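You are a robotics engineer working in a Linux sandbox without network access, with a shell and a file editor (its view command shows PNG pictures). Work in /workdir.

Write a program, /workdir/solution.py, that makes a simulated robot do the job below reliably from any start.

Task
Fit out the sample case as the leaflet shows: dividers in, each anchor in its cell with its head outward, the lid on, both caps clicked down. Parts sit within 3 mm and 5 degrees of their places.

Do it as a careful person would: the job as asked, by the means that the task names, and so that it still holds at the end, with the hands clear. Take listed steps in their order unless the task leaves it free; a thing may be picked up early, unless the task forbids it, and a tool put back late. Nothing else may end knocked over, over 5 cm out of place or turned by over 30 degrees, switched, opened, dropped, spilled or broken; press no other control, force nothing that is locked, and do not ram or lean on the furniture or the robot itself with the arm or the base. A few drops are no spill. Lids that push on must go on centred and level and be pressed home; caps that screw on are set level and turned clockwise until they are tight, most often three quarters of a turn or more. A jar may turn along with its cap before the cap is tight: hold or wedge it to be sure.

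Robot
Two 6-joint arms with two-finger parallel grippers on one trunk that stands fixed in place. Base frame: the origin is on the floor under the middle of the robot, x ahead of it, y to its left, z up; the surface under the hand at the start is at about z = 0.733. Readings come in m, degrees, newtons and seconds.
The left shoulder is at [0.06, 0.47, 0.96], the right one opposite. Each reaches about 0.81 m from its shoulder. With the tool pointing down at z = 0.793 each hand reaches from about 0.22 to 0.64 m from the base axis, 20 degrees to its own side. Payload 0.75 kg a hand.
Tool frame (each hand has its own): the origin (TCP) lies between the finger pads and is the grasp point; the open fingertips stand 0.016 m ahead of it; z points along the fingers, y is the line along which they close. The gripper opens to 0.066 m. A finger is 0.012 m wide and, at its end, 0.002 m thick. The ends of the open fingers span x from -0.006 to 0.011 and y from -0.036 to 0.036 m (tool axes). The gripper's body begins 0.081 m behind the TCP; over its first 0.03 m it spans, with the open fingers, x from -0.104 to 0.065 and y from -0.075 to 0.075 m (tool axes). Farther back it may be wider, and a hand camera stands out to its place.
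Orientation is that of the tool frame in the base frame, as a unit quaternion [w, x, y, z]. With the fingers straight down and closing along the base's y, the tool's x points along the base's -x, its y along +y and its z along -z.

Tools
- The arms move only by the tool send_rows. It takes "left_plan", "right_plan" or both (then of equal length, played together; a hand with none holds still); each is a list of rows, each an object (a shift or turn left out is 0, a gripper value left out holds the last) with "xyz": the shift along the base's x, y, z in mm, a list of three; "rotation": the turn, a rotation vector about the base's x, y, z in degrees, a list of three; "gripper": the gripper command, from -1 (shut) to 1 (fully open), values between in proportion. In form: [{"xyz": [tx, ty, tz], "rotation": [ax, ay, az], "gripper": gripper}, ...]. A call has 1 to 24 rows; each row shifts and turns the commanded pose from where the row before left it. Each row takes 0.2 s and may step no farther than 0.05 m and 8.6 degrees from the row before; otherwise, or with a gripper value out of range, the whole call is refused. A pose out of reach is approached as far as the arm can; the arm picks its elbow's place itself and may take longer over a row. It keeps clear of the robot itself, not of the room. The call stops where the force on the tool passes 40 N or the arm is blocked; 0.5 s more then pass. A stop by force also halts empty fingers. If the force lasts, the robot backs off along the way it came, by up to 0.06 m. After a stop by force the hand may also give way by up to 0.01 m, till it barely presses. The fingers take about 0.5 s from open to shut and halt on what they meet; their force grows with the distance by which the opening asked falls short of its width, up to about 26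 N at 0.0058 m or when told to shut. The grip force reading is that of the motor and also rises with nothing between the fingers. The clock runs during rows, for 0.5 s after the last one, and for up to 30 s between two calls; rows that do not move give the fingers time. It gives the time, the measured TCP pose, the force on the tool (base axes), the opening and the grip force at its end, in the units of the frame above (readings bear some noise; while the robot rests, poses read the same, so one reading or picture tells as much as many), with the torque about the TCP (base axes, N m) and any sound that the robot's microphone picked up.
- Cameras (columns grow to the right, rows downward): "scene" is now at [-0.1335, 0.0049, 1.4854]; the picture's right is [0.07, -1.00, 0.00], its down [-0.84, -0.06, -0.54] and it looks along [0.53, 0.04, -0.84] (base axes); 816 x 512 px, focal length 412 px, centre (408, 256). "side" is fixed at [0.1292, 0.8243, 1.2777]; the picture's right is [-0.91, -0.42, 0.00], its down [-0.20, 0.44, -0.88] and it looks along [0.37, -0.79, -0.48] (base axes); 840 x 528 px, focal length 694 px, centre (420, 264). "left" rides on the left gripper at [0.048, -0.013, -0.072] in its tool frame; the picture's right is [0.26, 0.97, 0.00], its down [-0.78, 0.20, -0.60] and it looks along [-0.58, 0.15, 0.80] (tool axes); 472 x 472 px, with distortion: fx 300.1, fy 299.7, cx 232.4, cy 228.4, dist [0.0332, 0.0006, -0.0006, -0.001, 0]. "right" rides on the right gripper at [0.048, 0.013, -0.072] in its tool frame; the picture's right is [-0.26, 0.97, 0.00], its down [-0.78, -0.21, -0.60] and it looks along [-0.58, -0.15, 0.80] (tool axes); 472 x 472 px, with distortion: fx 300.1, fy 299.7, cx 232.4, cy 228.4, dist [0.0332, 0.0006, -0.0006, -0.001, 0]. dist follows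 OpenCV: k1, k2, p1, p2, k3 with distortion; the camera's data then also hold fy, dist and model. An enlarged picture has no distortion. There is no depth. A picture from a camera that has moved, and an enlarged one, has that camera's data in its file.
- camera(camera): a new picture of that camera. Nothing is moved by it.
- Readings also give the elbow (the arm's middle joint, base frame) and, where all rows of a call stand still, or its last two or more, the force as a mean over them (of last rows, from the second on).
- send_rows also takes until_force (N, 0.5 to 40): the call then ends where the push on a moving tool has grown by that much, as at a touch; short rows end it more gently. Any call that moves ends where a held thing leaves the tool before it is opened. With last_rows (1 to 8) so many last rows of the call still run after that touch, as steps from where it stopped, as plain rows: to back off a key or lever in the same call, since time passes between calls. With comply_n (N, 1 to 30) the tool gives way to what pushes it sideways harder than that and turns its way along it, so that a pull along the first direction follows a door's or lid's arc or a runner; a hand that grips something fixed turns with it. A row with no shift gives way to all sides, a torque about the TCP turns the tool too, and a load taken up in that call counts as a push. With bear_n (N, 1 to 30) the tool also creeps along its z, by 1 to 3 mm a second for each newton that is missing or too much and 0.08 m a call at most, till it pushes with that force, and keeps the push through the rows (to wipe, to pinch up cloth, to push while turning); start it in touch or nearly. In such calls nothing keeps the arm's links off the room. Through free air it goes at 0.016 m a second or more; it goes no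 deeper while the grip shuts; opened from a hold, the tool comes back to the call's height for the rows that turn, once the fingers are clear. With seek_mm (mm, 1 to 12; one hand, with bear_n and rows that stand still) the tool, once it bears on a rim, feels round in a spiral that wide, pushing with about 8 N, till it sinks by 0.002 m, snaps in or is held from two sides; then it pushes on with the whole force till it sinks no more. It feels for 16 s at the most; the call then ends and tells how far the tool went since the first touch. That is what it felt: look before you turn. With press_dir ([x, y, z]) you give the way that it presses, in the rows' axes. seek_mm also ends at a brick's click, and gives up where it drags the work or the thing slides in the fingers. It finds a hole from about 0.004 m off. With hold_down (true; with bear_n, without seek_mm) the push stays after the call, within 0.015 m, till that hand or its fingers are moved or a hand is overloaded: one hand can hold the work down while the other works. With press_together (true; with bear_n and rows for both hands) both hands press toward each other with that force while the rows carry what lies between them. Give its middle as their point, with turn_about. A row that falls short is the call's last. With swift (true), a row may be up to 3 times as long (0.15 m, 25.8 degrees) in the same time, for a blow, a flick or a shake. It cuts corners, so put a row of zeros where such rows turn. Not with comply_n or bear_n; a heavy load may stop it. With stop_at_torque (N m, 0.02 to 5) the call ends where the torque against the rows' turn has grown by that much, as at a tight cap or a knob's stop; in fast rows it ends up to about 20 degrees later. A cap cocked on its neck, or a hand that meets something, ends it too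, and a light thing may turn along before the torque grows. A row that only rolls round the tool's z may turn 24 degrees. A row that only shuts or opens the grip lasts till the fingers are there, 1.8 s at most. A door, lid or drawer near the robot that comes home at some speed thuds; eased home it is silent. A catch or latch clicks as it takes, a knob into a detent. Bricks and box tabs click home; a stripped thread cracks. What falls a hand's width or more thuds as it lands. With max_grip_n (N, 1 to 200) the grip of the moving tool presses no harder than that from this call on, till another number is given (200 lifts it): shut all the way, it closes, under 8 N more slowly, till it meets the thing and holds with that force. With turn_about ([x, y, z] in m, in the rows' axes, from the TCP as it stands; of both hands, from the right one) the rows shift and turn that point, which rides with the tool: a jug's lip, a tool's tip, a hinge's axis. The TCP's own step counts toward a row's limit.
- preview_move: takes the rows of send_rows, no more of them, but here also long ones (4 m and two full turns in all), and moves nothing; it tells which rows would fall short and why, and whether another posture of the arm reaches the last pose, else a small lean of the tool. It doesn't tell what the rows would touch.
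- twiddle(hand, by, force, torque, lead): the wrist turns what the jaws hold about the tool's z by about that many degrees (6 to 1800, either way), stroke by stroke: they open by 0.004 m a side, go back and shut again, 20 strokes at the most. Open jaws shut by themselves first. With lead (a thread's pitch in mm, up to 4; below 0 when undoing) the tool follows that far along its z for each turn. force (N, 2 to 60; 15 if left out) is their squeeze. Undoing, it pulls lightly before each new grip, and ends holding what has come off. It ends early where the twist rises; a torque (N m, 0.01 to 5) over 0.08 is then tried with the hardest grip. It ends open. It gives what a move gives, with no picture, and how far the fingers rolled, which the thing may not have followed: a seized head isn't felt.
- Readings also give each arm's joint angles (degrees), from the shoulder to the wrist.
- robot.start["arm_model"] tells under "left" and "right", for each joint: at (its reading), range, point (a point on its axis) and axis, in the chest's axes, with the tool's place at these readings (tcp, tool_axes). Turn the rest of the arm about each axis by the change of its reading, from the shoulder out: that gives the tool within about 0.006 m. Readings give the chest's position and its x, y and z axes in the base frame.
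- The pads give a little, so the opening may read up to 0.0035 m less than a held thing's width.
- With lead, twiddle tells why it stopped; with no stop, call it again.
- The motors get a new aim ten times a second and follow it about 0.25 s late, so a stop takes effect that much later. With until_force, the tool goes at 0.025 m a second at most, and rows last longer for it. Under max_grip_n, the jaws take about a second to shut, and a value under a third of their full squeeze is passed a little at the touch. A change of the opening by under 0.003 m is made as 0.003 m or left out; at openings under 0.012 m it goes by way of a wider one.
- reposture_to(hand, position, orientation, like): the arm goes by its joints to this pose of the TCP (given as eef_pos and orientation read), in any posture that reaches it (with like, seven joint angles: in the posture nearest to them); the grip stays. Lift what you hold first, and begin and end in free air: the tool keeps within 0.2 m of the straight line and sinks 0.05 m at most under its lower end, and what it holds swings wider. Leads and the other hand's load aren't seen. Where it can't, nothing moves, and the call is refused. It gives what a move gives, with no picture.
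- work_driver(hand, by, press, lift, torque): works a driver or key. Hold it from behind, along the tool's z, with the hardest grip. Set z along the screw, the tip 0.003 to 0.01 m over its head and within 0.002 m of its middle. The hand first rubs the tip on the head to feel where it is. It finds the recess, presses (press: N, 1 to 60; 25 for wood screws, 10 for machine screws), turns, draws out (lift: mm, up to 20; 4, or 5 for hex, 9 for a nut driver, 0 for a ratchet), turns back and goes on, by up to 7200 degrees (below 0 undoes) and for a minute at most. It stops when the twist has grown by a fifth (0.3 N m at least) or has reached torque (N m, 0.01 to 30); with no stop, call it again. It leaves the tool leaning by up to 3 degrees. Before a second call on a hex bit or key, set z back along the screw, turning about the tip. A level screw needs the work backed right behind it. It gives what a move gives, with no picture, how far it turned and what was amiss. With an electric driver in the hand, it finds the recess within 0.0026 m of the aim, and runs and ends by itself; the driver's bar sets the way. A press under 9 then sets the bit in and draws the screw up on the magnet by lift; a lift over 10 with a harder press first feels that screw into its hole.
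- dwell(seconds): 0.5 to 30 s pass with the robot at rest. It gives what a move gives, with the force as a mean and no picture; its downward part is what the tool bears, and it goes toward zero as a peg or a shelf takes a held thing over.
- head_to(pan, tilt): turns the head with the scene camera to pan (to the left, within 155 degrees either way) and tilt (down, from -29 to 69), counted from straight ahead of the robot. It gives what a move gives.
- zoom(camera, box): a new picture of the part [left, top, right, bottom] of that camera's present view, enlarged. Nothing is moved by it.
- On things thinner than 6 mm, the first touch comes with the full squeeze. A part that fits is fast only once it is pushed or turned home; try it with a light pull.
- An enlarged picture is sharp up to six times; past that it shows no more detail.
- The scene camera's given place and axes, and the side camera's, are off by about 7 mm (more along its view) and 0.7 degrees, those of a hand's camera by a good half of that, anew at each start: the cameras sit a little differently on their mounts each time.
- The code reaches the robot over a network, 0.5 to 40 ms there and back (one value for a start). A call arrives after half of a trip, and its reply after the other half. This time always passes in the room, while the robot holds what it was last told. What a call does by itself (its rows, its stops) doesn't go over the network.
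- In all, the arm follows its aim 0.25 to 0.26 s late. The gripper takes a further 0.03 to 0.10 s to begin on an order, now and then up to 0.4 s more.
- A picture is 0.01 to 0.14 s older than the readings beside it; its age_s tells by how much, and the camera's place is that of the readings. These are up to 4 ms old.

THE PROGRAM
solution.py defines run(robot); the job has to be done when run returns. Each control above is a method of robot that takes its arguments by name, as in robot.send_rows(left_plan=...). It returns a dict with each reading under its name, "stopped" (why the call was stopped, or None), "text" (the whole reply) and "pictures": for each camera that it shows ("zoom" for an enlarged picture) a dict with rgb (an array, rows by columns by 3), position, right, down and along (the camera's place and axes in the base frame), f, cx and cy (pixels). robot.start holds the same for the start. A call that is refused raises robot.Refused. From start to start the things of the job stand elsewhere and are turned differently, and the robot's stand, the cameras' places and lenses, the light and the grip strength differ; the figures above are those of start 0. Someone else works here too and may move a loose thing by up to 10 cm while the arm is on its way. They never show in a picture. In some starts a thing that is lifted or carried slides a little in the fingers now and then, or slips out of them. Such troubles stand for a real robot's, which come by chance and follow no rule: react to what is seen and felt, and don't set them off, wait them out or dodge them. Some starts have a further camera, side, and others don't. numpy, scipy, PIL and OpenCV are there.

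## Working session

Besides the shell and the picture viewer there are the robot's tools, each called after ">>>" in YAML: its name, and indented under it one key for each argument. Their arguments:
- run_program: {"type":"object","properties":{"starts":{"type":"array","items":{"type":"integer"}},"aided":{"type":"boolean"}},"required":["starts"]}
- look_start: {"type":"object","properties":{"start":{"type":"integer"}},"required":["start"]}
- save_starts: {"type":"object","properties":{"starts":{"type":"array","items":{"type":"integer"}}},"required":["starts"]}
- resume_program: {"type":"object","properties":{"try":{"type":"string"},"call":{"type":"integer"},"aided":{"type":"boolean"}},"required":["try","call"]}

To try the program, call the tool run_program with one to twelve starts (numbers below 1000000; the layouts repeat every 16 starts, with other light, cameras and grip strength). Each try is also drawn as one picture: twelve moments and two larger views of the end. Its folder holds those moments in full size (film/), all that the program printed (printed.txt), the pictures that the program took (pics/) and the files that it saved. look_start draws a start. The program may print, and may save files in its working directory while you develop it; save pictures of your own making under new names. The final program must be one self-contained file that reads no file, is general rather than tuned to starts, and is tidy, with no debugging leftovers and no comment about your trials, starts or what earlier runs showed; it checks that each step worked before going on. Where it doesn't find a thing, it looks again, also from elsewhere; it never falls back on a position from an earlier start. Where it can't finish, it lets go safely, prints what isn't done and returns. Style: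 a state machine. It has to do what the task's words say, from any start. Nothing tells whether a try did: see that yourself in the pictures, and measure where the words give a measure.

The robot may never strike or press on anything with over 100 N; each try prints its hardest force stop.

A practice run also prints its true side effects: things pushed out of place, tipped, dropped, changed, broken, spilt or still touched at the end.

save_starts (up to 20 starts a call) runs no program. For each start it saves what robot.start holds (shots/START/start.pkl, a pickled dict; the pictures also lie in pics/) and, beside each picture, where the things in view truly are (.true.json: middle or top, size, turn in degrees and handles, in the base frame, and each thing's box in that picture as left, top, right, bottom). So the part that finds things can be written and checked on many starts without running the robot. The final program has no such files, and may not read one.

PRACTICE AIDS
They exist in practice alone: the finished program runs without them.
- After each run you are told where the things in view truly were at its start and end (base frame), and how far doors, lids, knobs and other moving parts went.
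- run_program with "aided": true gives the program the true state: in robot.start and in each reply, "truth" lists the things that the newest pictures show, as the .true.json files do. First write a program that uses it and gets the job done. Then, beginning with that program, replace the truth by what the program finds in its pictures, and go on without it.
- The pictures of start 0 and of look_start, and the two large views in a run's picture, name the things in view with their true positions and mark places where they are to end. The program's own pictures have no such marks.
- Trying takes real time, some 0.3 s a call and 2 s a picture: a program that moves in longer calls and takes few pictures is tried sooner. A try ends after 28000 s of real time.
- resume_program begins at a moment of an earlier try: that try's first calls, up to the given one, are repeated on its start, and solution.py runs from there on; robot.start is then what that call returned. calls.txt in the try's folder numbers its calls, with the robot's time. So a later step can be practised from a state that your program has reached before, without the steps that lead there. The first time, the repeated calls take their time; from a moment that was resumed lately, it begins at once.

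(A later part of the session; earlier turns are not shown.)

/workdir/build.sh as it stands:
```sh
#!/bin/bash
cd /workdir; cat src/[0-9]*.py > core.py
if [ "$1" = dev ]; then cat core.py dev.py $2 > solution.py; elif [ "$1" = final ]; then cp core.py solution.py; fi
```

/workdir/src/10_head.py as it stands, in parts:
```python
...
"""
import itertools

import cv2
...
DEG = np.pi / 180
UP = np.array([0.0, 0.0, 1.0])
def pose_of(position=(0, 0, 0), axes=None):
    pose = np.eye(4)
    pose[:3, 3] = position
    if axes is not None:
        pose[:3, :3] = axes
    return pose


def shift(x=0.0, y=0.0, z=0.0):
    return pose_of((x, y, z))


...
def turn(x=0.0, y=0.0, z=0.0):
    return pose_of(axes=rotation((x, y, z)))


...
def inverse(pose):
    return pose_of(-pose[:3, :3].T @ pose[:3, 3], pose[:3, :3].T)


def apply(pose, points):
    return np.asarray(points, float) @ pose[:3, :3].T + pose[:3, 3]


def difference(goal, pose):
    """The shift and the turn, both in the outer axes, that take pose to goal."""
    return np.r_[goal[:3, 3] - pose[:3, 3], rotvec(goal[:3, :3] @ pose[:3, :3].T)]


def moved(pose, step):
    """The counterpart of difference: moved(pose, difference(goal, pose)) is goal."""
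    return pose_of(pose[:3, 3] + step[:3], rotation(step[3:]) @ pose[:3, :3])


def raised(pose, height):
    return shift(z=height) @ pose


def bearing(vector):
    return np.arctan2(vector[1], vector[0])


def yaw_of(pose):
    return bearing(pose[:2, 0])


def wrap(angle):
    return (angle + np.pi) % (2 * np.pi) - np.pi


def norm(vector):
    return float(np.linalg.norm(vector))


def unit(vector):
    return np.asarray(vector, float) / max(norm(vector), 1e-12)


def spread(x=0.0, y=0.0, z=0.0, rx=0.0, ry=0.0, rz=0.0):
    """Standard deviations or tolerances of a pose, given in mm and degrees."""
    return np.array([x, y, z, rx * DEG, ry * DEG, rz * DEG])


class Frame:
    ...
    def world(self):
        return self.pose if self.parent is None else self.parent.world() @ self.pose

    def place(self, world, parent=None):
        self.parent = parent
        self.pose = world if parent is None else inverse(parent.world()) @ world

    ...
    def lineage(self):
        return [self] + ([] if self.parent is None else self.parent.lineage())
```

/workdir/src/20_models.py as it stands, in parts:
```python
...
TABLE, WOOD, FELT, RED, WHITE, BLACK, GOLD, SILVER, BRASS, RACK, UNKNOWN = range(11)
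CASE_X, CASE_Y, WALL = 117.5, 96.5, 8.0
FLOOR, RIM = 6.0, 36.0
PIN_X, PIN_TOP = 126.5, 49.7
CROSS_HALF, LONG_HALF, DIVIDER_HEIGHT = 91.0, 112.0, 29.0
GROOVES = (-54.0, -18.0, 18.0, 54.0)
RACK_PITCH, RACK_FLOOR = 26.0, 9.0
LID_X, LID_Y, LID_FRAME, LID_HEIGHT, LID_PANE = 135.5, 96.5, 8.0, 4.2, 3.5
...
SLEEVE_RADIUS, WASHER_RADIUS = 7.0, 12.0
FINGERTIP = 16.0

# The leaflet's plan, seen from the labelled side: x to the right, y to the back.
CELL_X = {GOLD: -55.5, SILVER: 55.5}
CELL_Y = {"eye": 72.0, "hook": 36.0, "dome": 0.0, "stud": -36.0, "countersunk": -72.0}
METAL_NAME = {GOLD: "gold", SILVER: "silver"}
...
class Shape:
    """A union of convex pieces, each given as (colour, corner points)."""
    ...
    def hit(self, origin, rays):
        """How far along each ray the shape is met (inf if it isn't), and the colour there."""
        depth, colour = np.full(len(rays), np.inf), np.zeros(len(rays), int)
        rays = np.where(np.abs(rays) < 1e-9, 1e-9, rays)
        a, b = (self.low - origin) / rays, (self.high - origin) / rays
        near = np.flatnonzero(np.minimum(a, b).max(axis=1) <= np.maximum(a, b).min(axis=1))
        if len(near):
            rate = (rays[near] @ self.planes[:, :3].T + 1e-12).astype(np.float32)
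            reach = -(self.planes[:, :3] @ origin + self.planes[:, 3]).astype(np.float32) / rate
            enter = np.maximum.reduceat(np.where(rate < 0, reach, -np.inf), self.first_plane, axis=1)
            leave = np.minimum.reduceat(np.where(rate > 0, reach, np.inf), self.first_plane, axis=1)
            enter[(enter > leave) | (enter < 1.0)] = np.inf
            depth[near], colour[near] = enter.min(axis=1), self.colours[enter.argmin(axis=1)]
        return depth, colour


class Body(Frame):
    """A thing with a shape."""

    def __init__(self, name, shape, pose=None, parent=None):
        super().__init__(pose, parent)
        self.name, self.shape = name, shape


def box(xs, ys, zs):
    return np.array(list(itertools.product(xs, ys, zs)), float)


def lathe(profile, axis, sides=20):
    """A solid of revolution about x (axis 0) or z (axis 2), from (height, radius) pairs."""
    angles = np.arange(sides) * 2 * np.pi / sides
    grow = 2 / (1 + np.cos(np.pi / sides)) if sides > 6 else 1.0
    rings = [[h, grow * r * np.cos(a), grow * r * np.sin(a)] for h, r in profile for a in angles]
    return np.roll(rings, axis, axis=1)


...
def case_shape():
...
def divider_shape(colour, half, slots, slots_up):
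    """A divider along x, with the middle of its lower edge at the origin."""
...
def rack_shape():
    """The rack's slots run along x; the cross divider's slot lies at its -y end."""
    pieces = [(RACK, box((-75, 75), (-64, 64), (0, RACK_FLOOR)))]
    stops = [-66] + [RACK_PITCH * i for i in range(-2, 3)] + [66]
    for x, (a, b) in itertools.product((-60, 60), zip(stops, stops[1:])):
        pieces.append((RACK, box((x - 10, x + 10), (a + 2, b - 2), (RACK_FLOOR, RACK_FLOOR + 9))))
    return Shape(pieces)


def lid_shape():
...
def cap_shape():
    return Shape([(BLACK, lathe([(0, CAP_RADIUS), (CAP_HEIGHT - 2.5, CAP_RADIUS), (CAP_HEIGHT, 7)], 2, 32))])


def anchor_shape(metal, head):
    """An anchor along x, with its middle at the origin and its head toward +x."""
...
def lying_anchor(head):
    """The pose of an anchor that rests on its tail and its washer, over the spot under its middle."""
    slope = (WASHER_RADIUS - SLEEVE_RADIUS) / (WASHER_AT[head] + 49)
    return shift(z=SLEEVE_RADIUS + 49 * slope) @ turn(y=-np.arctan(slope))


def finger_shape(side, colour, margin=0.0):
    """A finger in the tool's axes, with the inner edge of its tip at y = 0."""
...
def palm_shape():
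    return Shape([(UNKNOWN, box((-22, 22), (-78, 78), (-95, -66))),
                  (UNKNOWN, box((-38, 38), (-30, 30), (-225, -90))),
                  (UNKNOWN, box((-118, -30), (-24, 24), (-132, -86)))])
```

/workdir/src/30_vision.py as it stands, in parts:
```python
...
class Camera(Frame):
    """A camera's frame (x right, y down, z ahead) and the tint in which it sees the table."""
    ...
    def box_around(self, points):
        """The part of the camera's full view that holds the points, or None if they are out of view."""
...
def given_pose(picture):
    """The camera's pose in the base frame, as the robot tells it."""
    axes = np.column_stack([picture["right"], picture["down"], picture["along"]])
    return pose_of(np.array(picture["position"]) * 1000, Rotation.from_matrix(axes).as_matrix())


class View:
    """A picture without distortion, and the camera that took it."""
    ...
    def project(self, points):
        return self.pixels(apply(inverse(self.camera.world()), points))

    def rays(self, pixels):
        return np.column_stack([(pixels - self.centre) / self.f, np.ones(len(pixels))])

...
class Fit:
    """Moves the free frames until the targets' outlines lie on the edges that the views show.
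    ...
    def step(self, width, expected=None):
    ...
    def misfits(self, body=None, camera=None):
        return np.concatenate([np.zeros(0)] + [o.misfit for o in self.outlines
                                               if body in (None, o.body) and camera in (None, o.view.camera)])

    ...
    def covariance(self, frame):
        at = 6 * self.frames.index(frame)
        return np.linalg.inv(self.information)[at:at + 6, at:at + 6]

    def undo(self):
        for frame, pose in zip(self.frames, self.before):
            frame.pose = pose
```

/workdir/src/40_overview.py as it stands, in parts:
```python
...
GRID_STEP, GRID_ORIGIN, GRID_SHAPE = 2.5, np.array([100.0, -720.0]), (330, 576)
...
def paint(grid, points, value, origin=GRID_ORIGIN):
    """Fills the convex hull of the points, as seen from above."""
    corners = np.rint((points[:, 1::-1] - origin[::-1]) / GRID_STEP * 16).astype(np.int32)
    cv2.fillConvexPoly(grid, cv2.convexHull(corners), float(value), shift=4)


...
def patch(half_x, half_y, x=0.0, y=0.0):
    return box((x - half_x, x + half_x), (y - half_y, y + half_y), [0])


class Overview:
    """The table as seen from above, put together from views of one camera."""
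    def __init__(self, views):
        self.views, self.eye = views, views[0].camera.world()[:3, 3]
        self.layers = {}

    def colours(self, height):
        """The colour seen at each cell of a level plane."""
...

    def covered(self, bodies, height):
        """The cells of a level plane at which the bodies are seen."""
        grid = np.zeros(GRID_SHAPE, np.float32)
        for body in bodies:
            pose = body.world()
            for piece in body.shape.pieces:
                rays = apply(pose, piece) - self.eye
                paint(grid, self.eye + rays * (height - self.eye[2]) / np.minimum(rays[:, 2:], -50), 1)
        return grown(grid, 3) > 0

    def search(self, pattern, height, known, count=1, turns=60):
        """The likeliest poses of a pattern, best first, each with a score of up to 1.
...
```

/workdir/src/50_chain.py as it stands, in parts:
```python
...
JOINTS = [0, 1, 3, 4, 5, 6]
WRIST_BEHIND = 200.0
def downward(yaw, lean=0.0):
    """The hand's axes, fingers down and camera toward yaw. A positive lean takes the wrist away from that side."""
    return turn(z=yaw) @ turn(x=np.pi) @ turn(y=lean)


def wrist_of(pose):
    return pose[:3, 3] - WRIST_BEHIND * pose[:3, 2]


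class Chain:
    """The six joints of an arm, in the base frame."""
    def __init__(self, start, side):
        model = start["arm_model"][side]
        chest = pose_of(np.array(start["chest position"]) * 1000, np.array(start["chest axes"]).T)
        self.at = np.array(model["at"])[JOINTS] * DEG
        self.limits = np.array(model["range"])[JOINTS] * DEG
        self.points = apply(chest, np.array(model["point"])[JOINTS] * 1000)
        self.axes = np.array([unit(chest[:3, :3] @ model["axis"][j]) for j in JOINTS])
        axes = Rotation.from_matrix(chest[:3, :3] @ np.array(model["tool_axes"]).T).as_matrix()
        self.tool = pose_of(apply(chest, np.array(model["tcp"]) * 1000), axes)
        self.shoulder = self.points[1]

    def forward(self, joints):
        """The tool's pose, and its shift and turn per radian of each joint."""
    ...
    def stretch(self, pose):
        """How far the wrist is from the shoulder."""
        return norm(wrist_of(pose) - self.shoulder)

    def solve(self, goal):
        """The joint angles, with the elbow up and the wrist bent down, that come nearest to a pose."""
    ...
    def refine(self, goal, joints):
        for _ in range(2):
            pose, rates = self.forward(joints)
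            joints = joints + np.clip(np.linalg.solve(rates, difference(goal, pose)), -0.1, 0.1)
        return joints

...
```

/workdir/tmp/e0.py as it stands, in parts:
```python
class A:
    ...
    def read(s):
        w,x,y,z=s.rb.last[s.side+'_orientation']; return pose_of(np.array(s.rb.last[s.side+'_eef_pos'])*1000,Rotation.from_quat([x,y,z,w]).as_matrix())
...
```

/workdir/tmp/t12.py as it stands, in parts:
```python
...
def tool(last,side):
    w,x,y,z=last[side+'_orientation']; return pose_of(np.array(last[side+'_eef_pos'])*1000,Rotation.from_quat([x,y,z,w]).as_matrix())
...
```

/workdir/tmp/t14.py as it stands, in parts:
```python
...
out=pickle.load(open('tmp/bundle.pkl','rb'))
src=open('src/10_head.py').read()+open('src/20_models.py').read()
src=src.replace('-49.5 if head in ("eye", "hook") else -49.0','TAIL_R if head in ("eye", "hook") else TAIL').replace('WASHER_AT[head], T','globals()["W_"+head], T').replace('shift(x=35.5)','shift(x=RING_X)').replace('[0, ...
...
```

```bash
cd /workdir && python3 - <<'E'
p='src/10_head.py'; s=open(p).read()
s=s.replace("import itertools\n","import copy\nimport itertools\n")
open(p,'w').write(s)

p='src/20_models.py'; s=open(p).read()
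s=s.replace("FINGERTIP = 16.0\n","FINGERTIP, FULL_GAP = 16.0, 66.0\nUSUAL_TABLE_HEIGHT = 733.0\n")
s=s.replace('''        return depth, colour


class Body''','''        return depth, colour

    def distance(self, points, limit):
        """About how near the nearest of the points comes to the shape, if that is under the limit."""
        points = points[np.all((points > self.low - limit) & (points < self.high + limit), axis=1)]
        heights = points @ self.planes[:, :3].T + self.planes[:, 3]
        return np.maximum.reduceat(heights, self.first_plane, axis=1).min(initial=limit)

    def wireframe(self, spacing):
        """Points along the edges."""
        return np.vstack([np.linspace(a, b, int(norm(b - a) / spacing) + 2) for a, b in self.points[self.edges[:, :2]]])


class Body''')
s=s.replace('''                  (UNKNOWN, box((-118, -30), (-24, 24), (-132, -86)))])
''','''                  (UNKNOWN, box((-118, -30), (-24, 24), (-132, -86))),
                  (UNKNOWN, box((22, 66), (-24, 24), (-115, -69)))])


def forearm_shape():
    """From the wrist, at the origin, along x to the elbow."""
    return Shape([(UNKNOWN, box((-30, 320), (-40, 40), (-35, 35)))])


def platform_shape():
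    """The plate on which the arms stand, in the base frame."""
    return Shape([(UNKNOWN, box((-60, 178), (-640, 640), (790, 833)))])


def leaflet_shape():
    """The board leans toward +x. Only its lower part is seen against the table."""
    return Shape([(colour, apply(turn(y=32 * DEG), box((0, 4), (-212, 212), heights)))
                  for colour, heights in ((WHITE, (0, 110)), (UNKNOWN, (110, 304)))])
''')
open(p,'w').write(s)

p='src/50_chain.py'; s=open(p).read()
s=s.replace('''        self.shoulder = self.points[1]

''','''
    @property
    def shoulder(self):
        return self.points[1]

    def adjusted(self, errors):
        """The chain in the table's frame, given the errors of its joints' zeros, its base and its tool."""
        base, other = moved(np.eye(4), errors[6:12]) @ shift(z=-USUAL_TABLE_HEIGHT), copy.copy(self)
        other.at = self.at - errors[:6]
        other.points, other.axes = apply(base, self.points), self.axes @ base[:3, :3].T
        other.tool = base @ self.tool @ shift(*errors[12:])
        return other

''')
s=s.rstrip('\n')+'''


class Calibration:
    """Learns an arm's true chain from the poses in which its hand was seen."""

    PRIOR = np.r_[np.array([1, 1.1, 1.2, 2, 1.8, 2.8]) * DEG, spread(10, 10, 8, 0.2, 0.2, 0.7), 1, 1, 1]
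    NOISE = spread(1.2, 1.2, 1.2, 0.25, 0.25, 0.25)

    def __init__(self, chain):
        self.given, self.sightings = chain, []
        self.errors, self.covariance = np.zeros(15), np.diag(self.PRIOR ** 2)
        self.chain = chain.adjusted(self.errors)

    def predict(self, joints):
        """The hand's pose, and its shift and turn per unit of each error."""
        pose, rates = self.chain.forward(joints)
        base = np.eye(6)
        base[:3, 3:] = np.cross(np.eye(3), pose[:3, 3]).T
        return pose, np.hstack([rates, base, np.vstack([pose[:3, :3], np.zeros((3, 3))])])

    def doubt(self, joints):
        """The covariance of the predicted pose."""
        rates = self.predict(joints)[1]
        return rates @ self.covariance @ rates.T + np.diag(self.NOISE ** 2)

    def learn(self, joints, pose, covariance):
        self.sightings = [s for s in self.sightings if norm(s[0] - joints) > 8 * DEG][-50:]
        self.sightings.append((joints, pose, np.linalg.inv(covariance + np.diag(self.NOISE ** 2))))
        for _ in range(3):
            matrix, vector = np.diag(1 / self.PRIOR ** 2), -self.errors / self.PRIOR ** 2
            for at, seen, weight in self.sightings:
                predicted, rates = self.predict(at)
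                miss = difference(seen, predicted)
                weight = weight / np.sqrt(1 + miss @ weight @ miss / 16)
                matrix, vector = matrix + rates.T @ weight @ rates, vector + rates.T @ weight @ miss
            self.covariance = np.linalg.inv(matrix)
            self.errors = self.errors + self.covariance @ vector
            self.chain = self.given.adjusted(self.errors)


'''
open(p,'w').write(s)
p='src/30_vision.py'; s=open(p).read(); open(p,'w').write(s.rstrip('\n')+'\n\n\n')
p='src/20_models.py'; s=open(p).read(); open(p,'w').write(s.rstrip('\n')+'\n\n\n')
E
cat > src/60_arm.py <<'E'
# ----------------------------------------------------------------------------------------------- arms

PINCH = shift(5.4, 0, FINGERTIP)  # the point between the fingertips, in the tool's frame


class Setback(Exception):
    """A step has not worked out."""


class Link:
    """The robot's controls and its latest readings."""

    def __init__(self, robot):
        self.robot, self.readings = robot, robot.start

    def act(self, control, **arguments):
        try:
            self.readings = getattr(self.robot, control)(**arguments)
        except self.robot.Refused as refusal:
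            raise Setback(f"{control} was refused: {refusal}") from refusal
        return self.readings

    def picture(self, camera, part=None):
        """A picture without distortion of a camera's whole view, or of a part of it."""
        height, width = self.robot.start["pictures"][camera]["rgb"].shape[:2]
        return self.robot.zoom(camera=camera, box=part or [0, 0, width, height])["pictures"]["zoom"]


class Drive:
    """Takes an arm's joints to given angles in spite of their sag and friction."""

    FRICTION = np.array([0.23, 0.71, 0.41, 0.07, 0.06, 0.30]) * DEG

    def __init__(self, link, side):
        self.link, self.side, self.chain = link, side, Chain(link.robot.start, side)
        self.command, self.gain = self.command_for(self.joints()), 0.9

    def reading(self, name):
        return np.array(self.link.readings[f"{self.side}_{name}"])

    def pose(self):
        return pose_of(self.reading("eef_pos") * 1000,
                       Rotation.from_quat(np.roll(self.reading("orientation"), -1)).as_matrix())

    def joints(self):
        return self.chain.refine(self.pose(), self.reading("joint angles")[JOINTS] * DEG)

    def command_for(self, joints, heading=0.0):
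        """The pose to ask for so that the joints, coming along with the given signs, stop at these angles."""
        pose, rates = self.chain.forward(joints)
        hand = WRIST_BEHIND * np.cross(rates[3:].T, pose[:3, 2])[:, 2] / 300
        wrist = rates[2] / 300 - hand
        sag = [0, 0.833 * wrist[1] - 0.342 * wrist[2] + 0.103 * hand[1] - 0.175,
               0.601 * wrist[2] + 0.442 * hand[2] + 0.06, 0.74 * hand[3], 0, 0]
        return self.chain.forward(joints + np.array(sag) * DEG + heading * self.FRICTION)[0]

    def rows_to(self, command):
        step, self.command = difference(command, self.command), command
        count = int(max(norm(step[:3]) / 48, norm(step[3:]) / (8.4 * DEG))) + 1
        return [{"xyz": (step[:3] / count).tolist(), "rotation": (step[3:] / count / DEG).tolist()}
                for _ in range(count)]

    def rows_along(self, path):
        reached, heading, rows = self.joints(), np.zeros(6), []
        for joints in path:
            moving = np.abs(joints - reached) > 0.03 * DEG
            heading, reached = np.where(moving, np.sign(joints - reached), heading), np.where(moving, joints, reached)
            rows += self.rows_to(self.command_for(joints, heading))
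        return rows

    def send(self, rows, **options):
        """Plays the rows. Where they end early, the commanded pose is known only roughly afterwards."""
        for first in range(0, len(rows), 24):
            reply = self.link.act("send_rows", **{f"{self.side}_plan": rows[first:first + 24]}, **options)
            reason = reply["stopped"] or ("out of reach" if "out of reach" in reply["text"] else None)
            if reason:
                self.command, self.gain = self.command_for(self.joints()), 0.9
                raise Setback(f"the {self.side} arm stopped: {reason}")

    def trim(self, wanted):
        """Learns from the miss at the end of a move through free air."""
        miss = difference(self.pose(), self.chain.forward(wanted)[0])
        limit = spread(16, 16, 16, 3, 3, 3) * self.gain ** 2
        self.command = moved(self.command, np.clip(miss * self.gain, -limit, limit))
        self.gain = max(0.25, self.gain * 0.7)


class Arm:
    """An arm with its hand and camera, steered in the table's frame."""

    def __init__(self, link, side):
        self.link, self.side, self.sign = link, side, 1 if side == "left" else -1
        self.drive = Drive(link, side)
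        self.calibration, self.correction = Calibration(self.drive.chain), np.zeros(6)
        self.hand, self.forearm = Body("hand", palm_shape()), Body("forearm", forearm_shape())
        self.fingers = [Body("finger", finger_shape(k, UNKNOWN, 1.0), parent=self.hand) for k in (-1, 1)]
        self.bodies = [self.hand, self.forearm] + self.fingers
        picture = link.picture(side)
        self.camera = Camera(side, picture, inverse(self.drive.pose()) @ given_pose(picture), self.hand)
        self.held = None
        self.update()

    @property
    def chain(self):
        return self.calibration.chain

    @property
    def gap(self):
        return float(self.drive.reading("finger_gap")) * 1000

    def update(self):
        self.hand.pose = moved(self.chain.forward(self.drive.joints())[0], self.correction)
        for k, finger in zip((-1, 1), self.fingers):
            finger.pose = shift(y=k * self.gap / 2)
        wrist = wrist_of(self.hand.pose)
        back = unit(self.drive.reading("elbow") * 1000 - USUAL_TABLE_HEIGHT * UP - wrist)
        self.forearm.pose = shift(*wrist) @ turn(z=bearing(back)) @ turn(y=-np.arcsin(back[2]))

    def seen_at(self, covariance):
        """Takes over the hand's pose as just fitted, with its covariance in the hand's axes."""
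        joints, axes = self.drive.joints(), block_diag(self.hand.pose[:3, :3], self.hand.pose[:3, :3])
        self.calibration.learn(joints, self.hand.pose, axes @ covariance @ axes.T)
        self.correction = difference(self.hand.pose, self.chain.forward(joints)[0])

    def view(self):
        return View(self.camera, self.link.picture(self.side))

    def path(self, goals, pace):
        """Joint angles, one set for each row, on straight lines through the goals, slowing down at each."""
        path = [self.drive.joints()]
        for goal in (moved(goal, -self.correction) for goal in goals):
            first, last = path[-1], self.chain.solve(goal)
            start = self.chain.forward(first)[0]
            way = difference(goal, start)
            count = int(max(norm(way[:3]) / pace, max(norm(way[3:]), abs(last - first)[5]) / (5.5 * DEG))) + 2
            for share in (1 - np.cos(np.pi * np.arange(1, count) / count)) / 2:
                joints = first + (last - first) * share
                pose = pose_of(start[:3, 3] + way[:3] * share, self.chain.forward(joints)[0][:3, :3])
                path.append(self.chain.solve(pose) if self.chain.stretch(pose) < 595 else joints)
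            path.append(last)
        return path[1:]

    def go(self, *goals, gap=None, pace=28, free=True):
        """Moves the hand through the goals, by about pace mm a row. free tells that it will touch nothing."""
        path = self.path(goals, pace)
        rows = self.drive.rows_along(path) + [{}, {}]
        if gap is not None:
            rows[0]["gripper"] = 2 * gap / FULL_GAP - 1
        self.play(rows)
        if free:
            self.drive.trim(path[-1])

    def set_gap(self, gap):
        self.play([{"gripper": 2 * gap / FULL_GAP - 1}, {}])

    def play(self, rows, **options):
        try:
            self.drive.send(rows, **options)
        finally:
            self.update()

    def park_pose(self):
        return shift(270, self.sign * 550, 300) @ downward(np.pi)

    def find_camera(self):
        """Measures where the camera sits on the hand, from how it sees the fingers."""
        fingers = [Body("finger", finger_shape(k, BLACK), shift(y=k * self.gap / 2), self.hand) for k in (-1, 1)]
        view, given, results = self.view(), self.camera.pose, []
        for offset in sorted(itertools.product((0, -11, 11, -22, 22), (0, -11, 11, -22, 22), (0, -14, 14)), key=norm):
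            self.camera.pose = given @ shift(*offset)
            Fit([view], fingers, fingers, {self.camera: spread(8, 8, 8)}, 12)
            fit = Fit([view], fingers, fingers, {self.camera: spread(5, 5, 5, 0.3, 0.3, 0.3)}, 4)
            results.append((fit.share(), self.camera.pose))
            if fit.share() > 0.7:
                break
        share, pose = max(results, key=lambda result: result[0])
        self.camera.pose = pose if share > 0.4 else given
        return share > 0.4


E
cat > src/70_parts.py <<'E'
# ---------------------------------------------------------------------------------------------- parts

HALF_TURN = turn(z=np.pi)


class Part(Body):
    """A thing on the table. Its pose counts only while it is found.

    pattern, height and turns tell how to search an overview for it, and lies how it may rest on a spot found so.
    seats are the poses in the case in which it is where it belongs.
    """

    pattern, height, turns, lies, seats = None, 0, 36, (np.eye(4),), ()

    def __init__(self, name, shape):
        super().__init__(name, shape)
        self.found = False

    def middle(self):
        return apply(self.world(), (self.shape.low + self.shape.high) / 2)

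    def corners(self, margin=0.0):
        return apply(self.world(), box(*zip(self.shape.low - margin, self.shape.high + margin)))


class Leaflet(Part):
    pattern = [((WHITE,), [patch(212, 50)])]
    lies = [turn(z=k * np.pi / 2) @ shift(x=-50) for k in (-1, 1)]


class Case(Part):
    pattern, height = [((WOOD, FELT), [patch(CASE_X, CASE_Y)])], 22
    lies = (np.eye(4), turn(z=np.pi / 2))


class Rack(Part):
    pattern, height = [((RED,), [patch(CROSS_HALF, 9, y=-52)]), ((WHITE,), [patch(LONG_HALF, 48, y=13)])], 22


class Divider(Part):
    def __init__(self, slot):
        self.slot = shift(y=RACK_PITCH * (slot - 2), z=RACK_FLOOR)
        if slot == 0:
            super().__init__("cross divider", divider_shape(RED, CROSS_HALF, GROOVES, True))
            seats = [shift(z=FLOOR) @ turn(z=np.pi / 2)]
        else:
            super().__init__(f"long divider {slot}", divider_shape(WHITE, LONG_HALF, (0.0,), False))
            seats = [shift(y=y, z=FLOOR) for y in GROOVES]
        self.seats = seats + [seat @ HALF_TURN for seat in seats]


class Anchor(Part):
    height, turns = 10, 24

    def __init__(self, metal, head):
        super().__init__(f"{METAL_NAME[metal]} {head} anchor", anchor_shape(metal, head))
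        self.metal, self.head, self.pattern = metal, head, [((metal,), [patch(46, 4.5)])]
        self.lies = [lying_anchor(head), HALF_TURN @ lying_anchor(head)]
        self.seats = [shift(CELL_X[metal], CELL_Y[head], FLOOR) @ self.lies[CELL_X[metal] < 0]]


class Lid(Part):
    pattern = [((RED,), [patch(LID_X, 2, y=k * (LID_Y - 4)) for k in (-1, 1)]
                + [patch(2, LID_Y, x=k * (LID_X - 4)) for k in (-1, 1)])]
    height, turns = 3, 90
    seats = (shift(z=RIM), shift(z=RIM) @ HALF_TURN)


class Cap(Part):
    pattern, height, turns = [((BLACK,), [lathe([(0, 8)], 2)])], 10, 1
    seats = [shift(x=k * PIN_X, z=RIM + LID_PANE) for k in (-1, 1)]


E
cat > src/80_bench.py <<'E'
# ---------------------------------------------------------------------------------------------- bench

TILES = [box((x, x + 390), (y, y + 440), (0, 40)) for x in (150, 500) for y in (-640, -220, 200)]
SEEN = 0.5  # the share of its outline by which a thing counts as seen


class Bench:
    """Knows where the things on the table are, and keeps that up to date by looking."""

    def __init__(self, link, arms):
        self.link, self.arms = link, arms
        self.leaflet, self.case = Leaflet("leaflet", leaflet_shape()), Case("case", case_shape())
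        self.rack, self.lid = Rack("rack", rack_shape()), Lid("lid", lid_shape())
        self.dividers = [Divider(slot) for slot in range(5)]
        self.anchors = [Anchor(metal, head) for metal in CELL_X for head in CELL_Y]
        self.caps = [Cap(f"{which} cap", cap_shape()) for which in ("first", "second")]
        self.parts = [self.leaflet, self.case, self.rack, *self.dividers, *self.anchors, self.lid, *self.caps]
        self.camera, self.platform, self.table = None, None, None
        self.levelled, self.label_seen = False, False

    def aim_head(self):
        self.link.act("head_to", pan=0, tilt=52)
        picture = self.link.picture("scene")
        self.camera = Camera("scene", picture, raised(given_pose(picture), -USUAL_TABLE_HEIGHT))
        self.platform = Body("platform", platform_shape(), inverse(given_pose(picture)), self.camera)
        View(self.camera, picture)

    def found(self):
        return [part for part in self.parts if part.found]

    def bodies(self):
        return self.found() + [self.platform] + [body for arm in self.arms for body in arm.bodies]

    def close_up(self, points):
        return View(self.camera, self.link.picture("scene", self.camera.box_around(points)))

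    # Finding things

    def survey(self):
        """Looks over the whole table with the head's camera."""
        overview = Overview([self.close_up(tile) for tile in TILES])
        self.confirm(overview.views)
        self.find_missing(overview)
        if self.table is None:
            self.table = overview.table()

    def confirm(self, views):
        """Forgets the things that should be in sight and are not."""
        for part in self.found():
            fit = Fit(views, [part], self.bodies(), {part: spread(2, 2, rz=2)}, 4)
            if len(fit.misfits()) > 20 and fit.share() < SEEN:
                fit.undo()
                part.found = False

    def find_missing(self, overview):
        for part in (self.case, self.rack, self.lid, self.leaflet):
            if not part.found:
                self.find(part, overview)
        if not self.levelled:
            self.level(overview)
        for metal in CELL_X:
            self.find_anchors([a for a in self.anchors if a.metal == metal and not a.found], overview)
        for cap in self.caps:
            if not cap.found:
                self.find(cap, overview)

    def level(self, overview):
        """Corrects the head camera's height and tilt so that the big things lie flat on the table."""
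        if not self.case.found:
            raise Setback("the case is not in sight")
        free = {part: spread(20, 20, rz=2) if part.parent is None else spread(2, 0.3) for part in self.found()}
        for reach in (6, 3):
            Fit(overview.views, [part for part in self.found() if part is not self.leaflet], self.bodies(),
                {**free, self.camera: spread(3, 3, 15, 1, 1, 1)}, reach)
        overview.layers.clear()
        self.levelled = True

    def try_spot(self, part, spot, views):
        """Fits a part that is not found yet at a spot. Gives the share of its outline seen there, and its pose."""
        targets = [other for other in self.parts if part in other.lineage()]
        free = {part: spread(8, 8, rz=6)}
        if not self.levelled:
            free[self.camera] = spread(0, 0, 15)
        results = []
        for lie in part.lies:
            part.place(spot @ lie)
            fits = [Fit(views, targets, self.bodies() + targets, free, reach) for reach in (12, 4)]
            results.append((fits[1].share(), part.pose))
            fits[0].undo()
        return max(results, key=lambda result: result[0])

    def find(self, part, overview):
        group = [part]
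        if part is self.rack:
            group += [divider for divider in self.dividers if not divider.found]
            for divider in group[1:]:
                divider.pose, divider.parent = divider.slot, part
        for spot, _ in overview.search(part.pattern, part.height, self.bodies(), 3, part.turns):
            share, part.pose = self.try_spot(part, spot, overview.views)
            if share > SEEN:
                for member in group:
                    member.found = True
                return

    def find_anchors(self, anchors, overview):
        """Finds anchors of one metal, and tells them apart by their outlines."""
        if not anchors:
            return
        spots = overview.search(anchors[0].pattern, Anchor.height, self.bodies(), len(anchors) + 1, Anchor.turns)
        results = []
        for spot, _ in spots:
            views = overview.views
            if views[0].camera is self.camera:
                views = [self.close_up(apply(spot, patch(60, 20)))]
            results.append([self.try_spot(anchor, spot, views) for anchor in anchors])
        shares = np.array([[share for share, _ in row] for row in results]).reshape(-1, len(anchors))
        for row, column in zip(*linear_sum_assignment(-np.maximum(shares, 0.6))):
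            anchors[column].pose, anchors[column].found = results[row][column][1], shares[row, column] > 0.6

    # Looking from a hand

    def locate_hand(self, arm, view):
        """Fits a hand's pose to what its camera sees, from several guesses if need be. Tells whether it fitted."""
        doubt, predicted = arm.calibration.doubt(arm.drive.joints()), arm.hand.pose
        deviations = np.repeat([np.sqrt(np.trace(doubt[k:k + 3, k:k + 3]) / 3) for k in (0, 3)], 3)
        reach = min(25.0, 2.5 * (deviations[0] + 200 * deviations[3]))
        guesses = np.random.default_rng(0).multivariate_normal(np.zeros(6), 2 * doubt, 24 if reach > 15 else 0)
        results = []
        for guess in [np.zeros(6), *guesses]:
            arm.hand.pose = moved(predicted, guess)
            for distance in (reach, 8) if reach > 8 else (reach,):
                fit = Fit([view], self.found(), self.bodies(), {arm.hand: deviations}, distance)
            results.append((fit.share(), arm.hand.pose))
            if fit.share() > 0.7:
                break
        share, pose = max(results, key=lambda result: result[0])
        arm.hand.pose = pose if share > 0.4 else predicted
        return share > 0.4

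    def look(self, arm):
        view = arm.view()
        if not self.locate_hand(arm, view):
            raise Setback(f"the {arm.side} camera does not see what it should")
        views = [view, self.close_up(apply(shift(*arm.hand.pose[:2, 3]), patch(150, 220)))]
        free = {part: spread(0.5, 0.5, rz=0.5) for part in self.found()}
        fit = Fit(views, self.found(), self.bodies(), {**free, arm.hand: spread(3, 3, 3, 1, 1, 1)}, 3)
        arm.seen_at(fit.covariance(arm.hand))
        return fit


E
python3 - <<'E'
p='/workdir/src/40_overview.py'; s=open(p).read()
s=s.replace('''        self.views, self.eye = views, views[0].camera.world()[:3, 3]
        self.layers = {}
''','''        self.views, self.layers = views, {}
''')
s=s.replace('''        grid = np.zeros(GRID_SHAPE, np.float32)
        for body in bodies:''','''        grid, eye = np.zeros(GRID_SHAPE, np.float32), self.views[0].camera.world()[:3, 3]
        for body in bodies:''').replace("self.eye","eye")
s=s.replace('''                paint(grid, eye + rays * (height - eye[2]) / np.minimum(rays[:, 2:], -50), 1)
''','''                if rays[:, 2].max() < 0:
                    paint(grid, eye + rays * (height - eye[2]) / np.minimum(rays[:, 2:], -20), 1)
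''')
s=s.replace('''    def covered(self''','''    def table(self):
        """The cells that lie on the table."""
        green = cv2.erode(np.uint8(self.colours(0) == TABLE), np.ones((5, 5), np.uint8))
        _, labels, stats, _ = cv2.connectedComponentsWithStats(green)
        cells = np.argwhere((labels > 0) & (stats[labels, cv2.CC_STAT_AREA] > 2000))
        grid = np.zeros(GRID_SHAPE, np.float32)
        paint(grid, cells * GRID_STEP + GRID_ORIGIN, 1)
        return grid > 0

    def covered(self''')
open(p,'w').write(s)
E
cat > dev.py <<'E'

# ------------------------------------------------------------------------------- development only
import pickle as _pk, time as _time, traceback as _tb, sys as _sys
np.set_printoptions(precision=2, suppress=True, linewidth=220)
U = spread(1, 1, 1, 1, 1, 1)
class Log:
    def __init__(s, robot):
        s.r = robot; s.log = [('start', {}, s.strip(robot.start))]; s.start = robot.start; s.Refused = robot.Refused; s.last = robot.start; s.tag = ''; s.truth = {}; s.note(robot.start)
    def note(s, r):
        T = r.get('truth') or []
        for t in T:
            if 'white' not in t['name']: s.truth[t['name']] = t
        s.whites = [t for t in T if 'white' in t['name']] or getattr(s, 'whites', [])
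    def strip(s, r):
        o = {k: v for k, v in r.items() if k != 'pictures'}
        o['pictures'] = {c: {**{k: v for k, v in p.items() if k != 'rgb'}, 'shape': p['rgb'].shape} for c, p in r.get('pictures', {}).items()}
        return o
    def __getattr__(s, n):
        def f(**k):
            t = _time.time()
            r = getattr(s.r, n)(**k)
            o = s.strip(r); o['wall'] = _time.time() - t; o['tag'] = s.tag
            s.log.append((n, k, o))
            if 'left_eef_pos' in r: s.last = r
            if r.get('pictures'): s.note(r)
            for l in r['text'].split('\n'):
                if 'sound' in l.lower() or 'heard' in l.lower(): say('   SOUND', l)
            if r.get('stopped'): say('   STOPPED', r['stopped'])
            return r
        return f
    def save(s): _pk.dump(s.log, open('log.pkl', 'wb'))
def say(*a): print('%4d %4.0f' % (len(RB.log) - 1, RB.last['time']), *a)
def overlay(fit, name):
    ims = []
    for view in dict.fromkeys(o.view for o in fit.outlines):
        im = np.uint8(np.clip(view.rgb[..., ::-1] * 1.25, 0, 255)).copy()
        for o in fit.outlines:
            if o.view is view:
                for p, m in zip(view.project(apply(o.body.world(), o.points)), o.misfit):
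                    cv2.circle(im, (int(p[0] * 8), int(p[1] * 8)), 6, (0, 255, 0) if abs(m) < 1.5 else (255, 0, 255), -1, cv2.LINE_AA, 3)
        ims.append(cv2.copyMakeBorder(im, 0, 512 - len(im), 0, 0, cv2.BORDER_CONSTANT))
    if ims: cv2.imwrite('o%04d%s.jpg' % (len(RB.log) - 1, name), np.hstack(ims), [cv2.IMWRITE_JPEG_QUALITY, 80])
def tpose(t): return shift(*np.array(t['centre']) * 1000) @ turn(z=t['yaw'] * DEG)
def hook(cls, name, after=None, before=None):
    real = getattr(cls, name)
    def f(self, *a, **k):
        if before: before(self, *a, **k)
        r = real(self, *a, **k)
        if after: after(self, r, *a, **k)
        return r
    setattr(cls, name, f)
def compare(bench):
    if not RB.truth: return
    P = [(a, RB.truth[a.name]) for a in bench.anchors if a.found and a.name in RB.truth]
    A = np.array([a.world()[:2, 3] for a, t in P]) @ [1, 1j]; B = np.array([t['centre'][:2] for a, t in P]) @ [1000, 1000j]
    r = np.sum((A - A.mean()) * np.conj(B - B.mean())); r /= abs(r)
    say('vs truth: mm', np.abs(A - A.mean() - (B - B.mean()) * r).round(1), 'deg', np.array([wrap(yaw_of(a.world()) - np.angle(r) - t['yaw'] * DEG) / DEG for a, t in P]).round(0))
_real_run = globals().get('run')
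def run(robot):
    global RB
    RB = Log(robot); t = _time.time(); c = _time.process_time()
    try: (globals().get('main') or _real_run)(RB)
    except Exception: _tb.print_exc(file=_sys.stdout); RB.save(); raise
    say('END wall %.0f cpu %.0f' % (_time.time() - t, _time.process_time() - c))
    RB.save(); print('\n' * 3 + ' ' * 2500)
E
cat > tmp/m1.py <<'E'
hook(Bench,'try_spot',after=lambda s,r,part,spot,views: None if isinstance(part,Anchor) else say('try',part.name,spot[:2,3],round(r[0],2)))
_l=linear_sum_assignment
def linear_sum_assignment(m): print(-m.round(2)); return _l(m)
hook(Bench,'look',after=lambda s,f,arm:(say('look',arm.side,round(f.share(camera=arm.camera),2),round(f.share(camera=s.camera),2),arm.correction/U),overlay(f,'')))
def main(rb):
    link=Link(rb); arms=[Arm(link,s) for s in ('left','right')]
    for a in arms: a.go(a.park_pose(),gap=30); say(difference(a.hand.pose,a.park_pose())/U)
    b=Bench(link,arms); b.aim_head(); b.survey(); compare(b); say('missing',[p.name for p in b.parts if not p.found], 'table', -b.platform.world()[2,3], RB.truth['wooden sample case']['foot_top_z'])
    for a in arms:
        s=a.sign
        for i,P in enumerate([shift(480,s*380,150)@downward(s*90*DEG,20*DEG),shift(380,s*200,140)@downward(np.pi,10*DEG),shift(400,s*120,140)@downward(-s*120*DEG,10*DEG)]):
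            a.go(P); say('miss',difference(a.hand.pose,P)/U)
            if i==0: g=a.camera.pose; say('cam',a.find_camera(),difference(a.camera.pose,g)/U)
            h=a.hand.pose
            try: b.look(a); say('   change',difference(a.hand.pose,h)/U)
            except Setback as e: say(e)
        say(a.calibration.errors/np.r_[[DEG]*6,U,1,1,1])
        P=shift(380,s*60,70)@downward(s*100*DEG,-15*DEG)
        for k in range(5):
            a.go(P); say('miss',difference(a.hand.pose,P)/U); h=a.hand.pose; b.look(a); say('   change',difference(a.hand.pose,h)/U)
            if k>1: P=raised(P,-3)
        a.go(raised(P,80),a.park_pose())
E
./build.sh dev tmp/m1.py; python3 -c "import solution"
```

```text
(no output)
```

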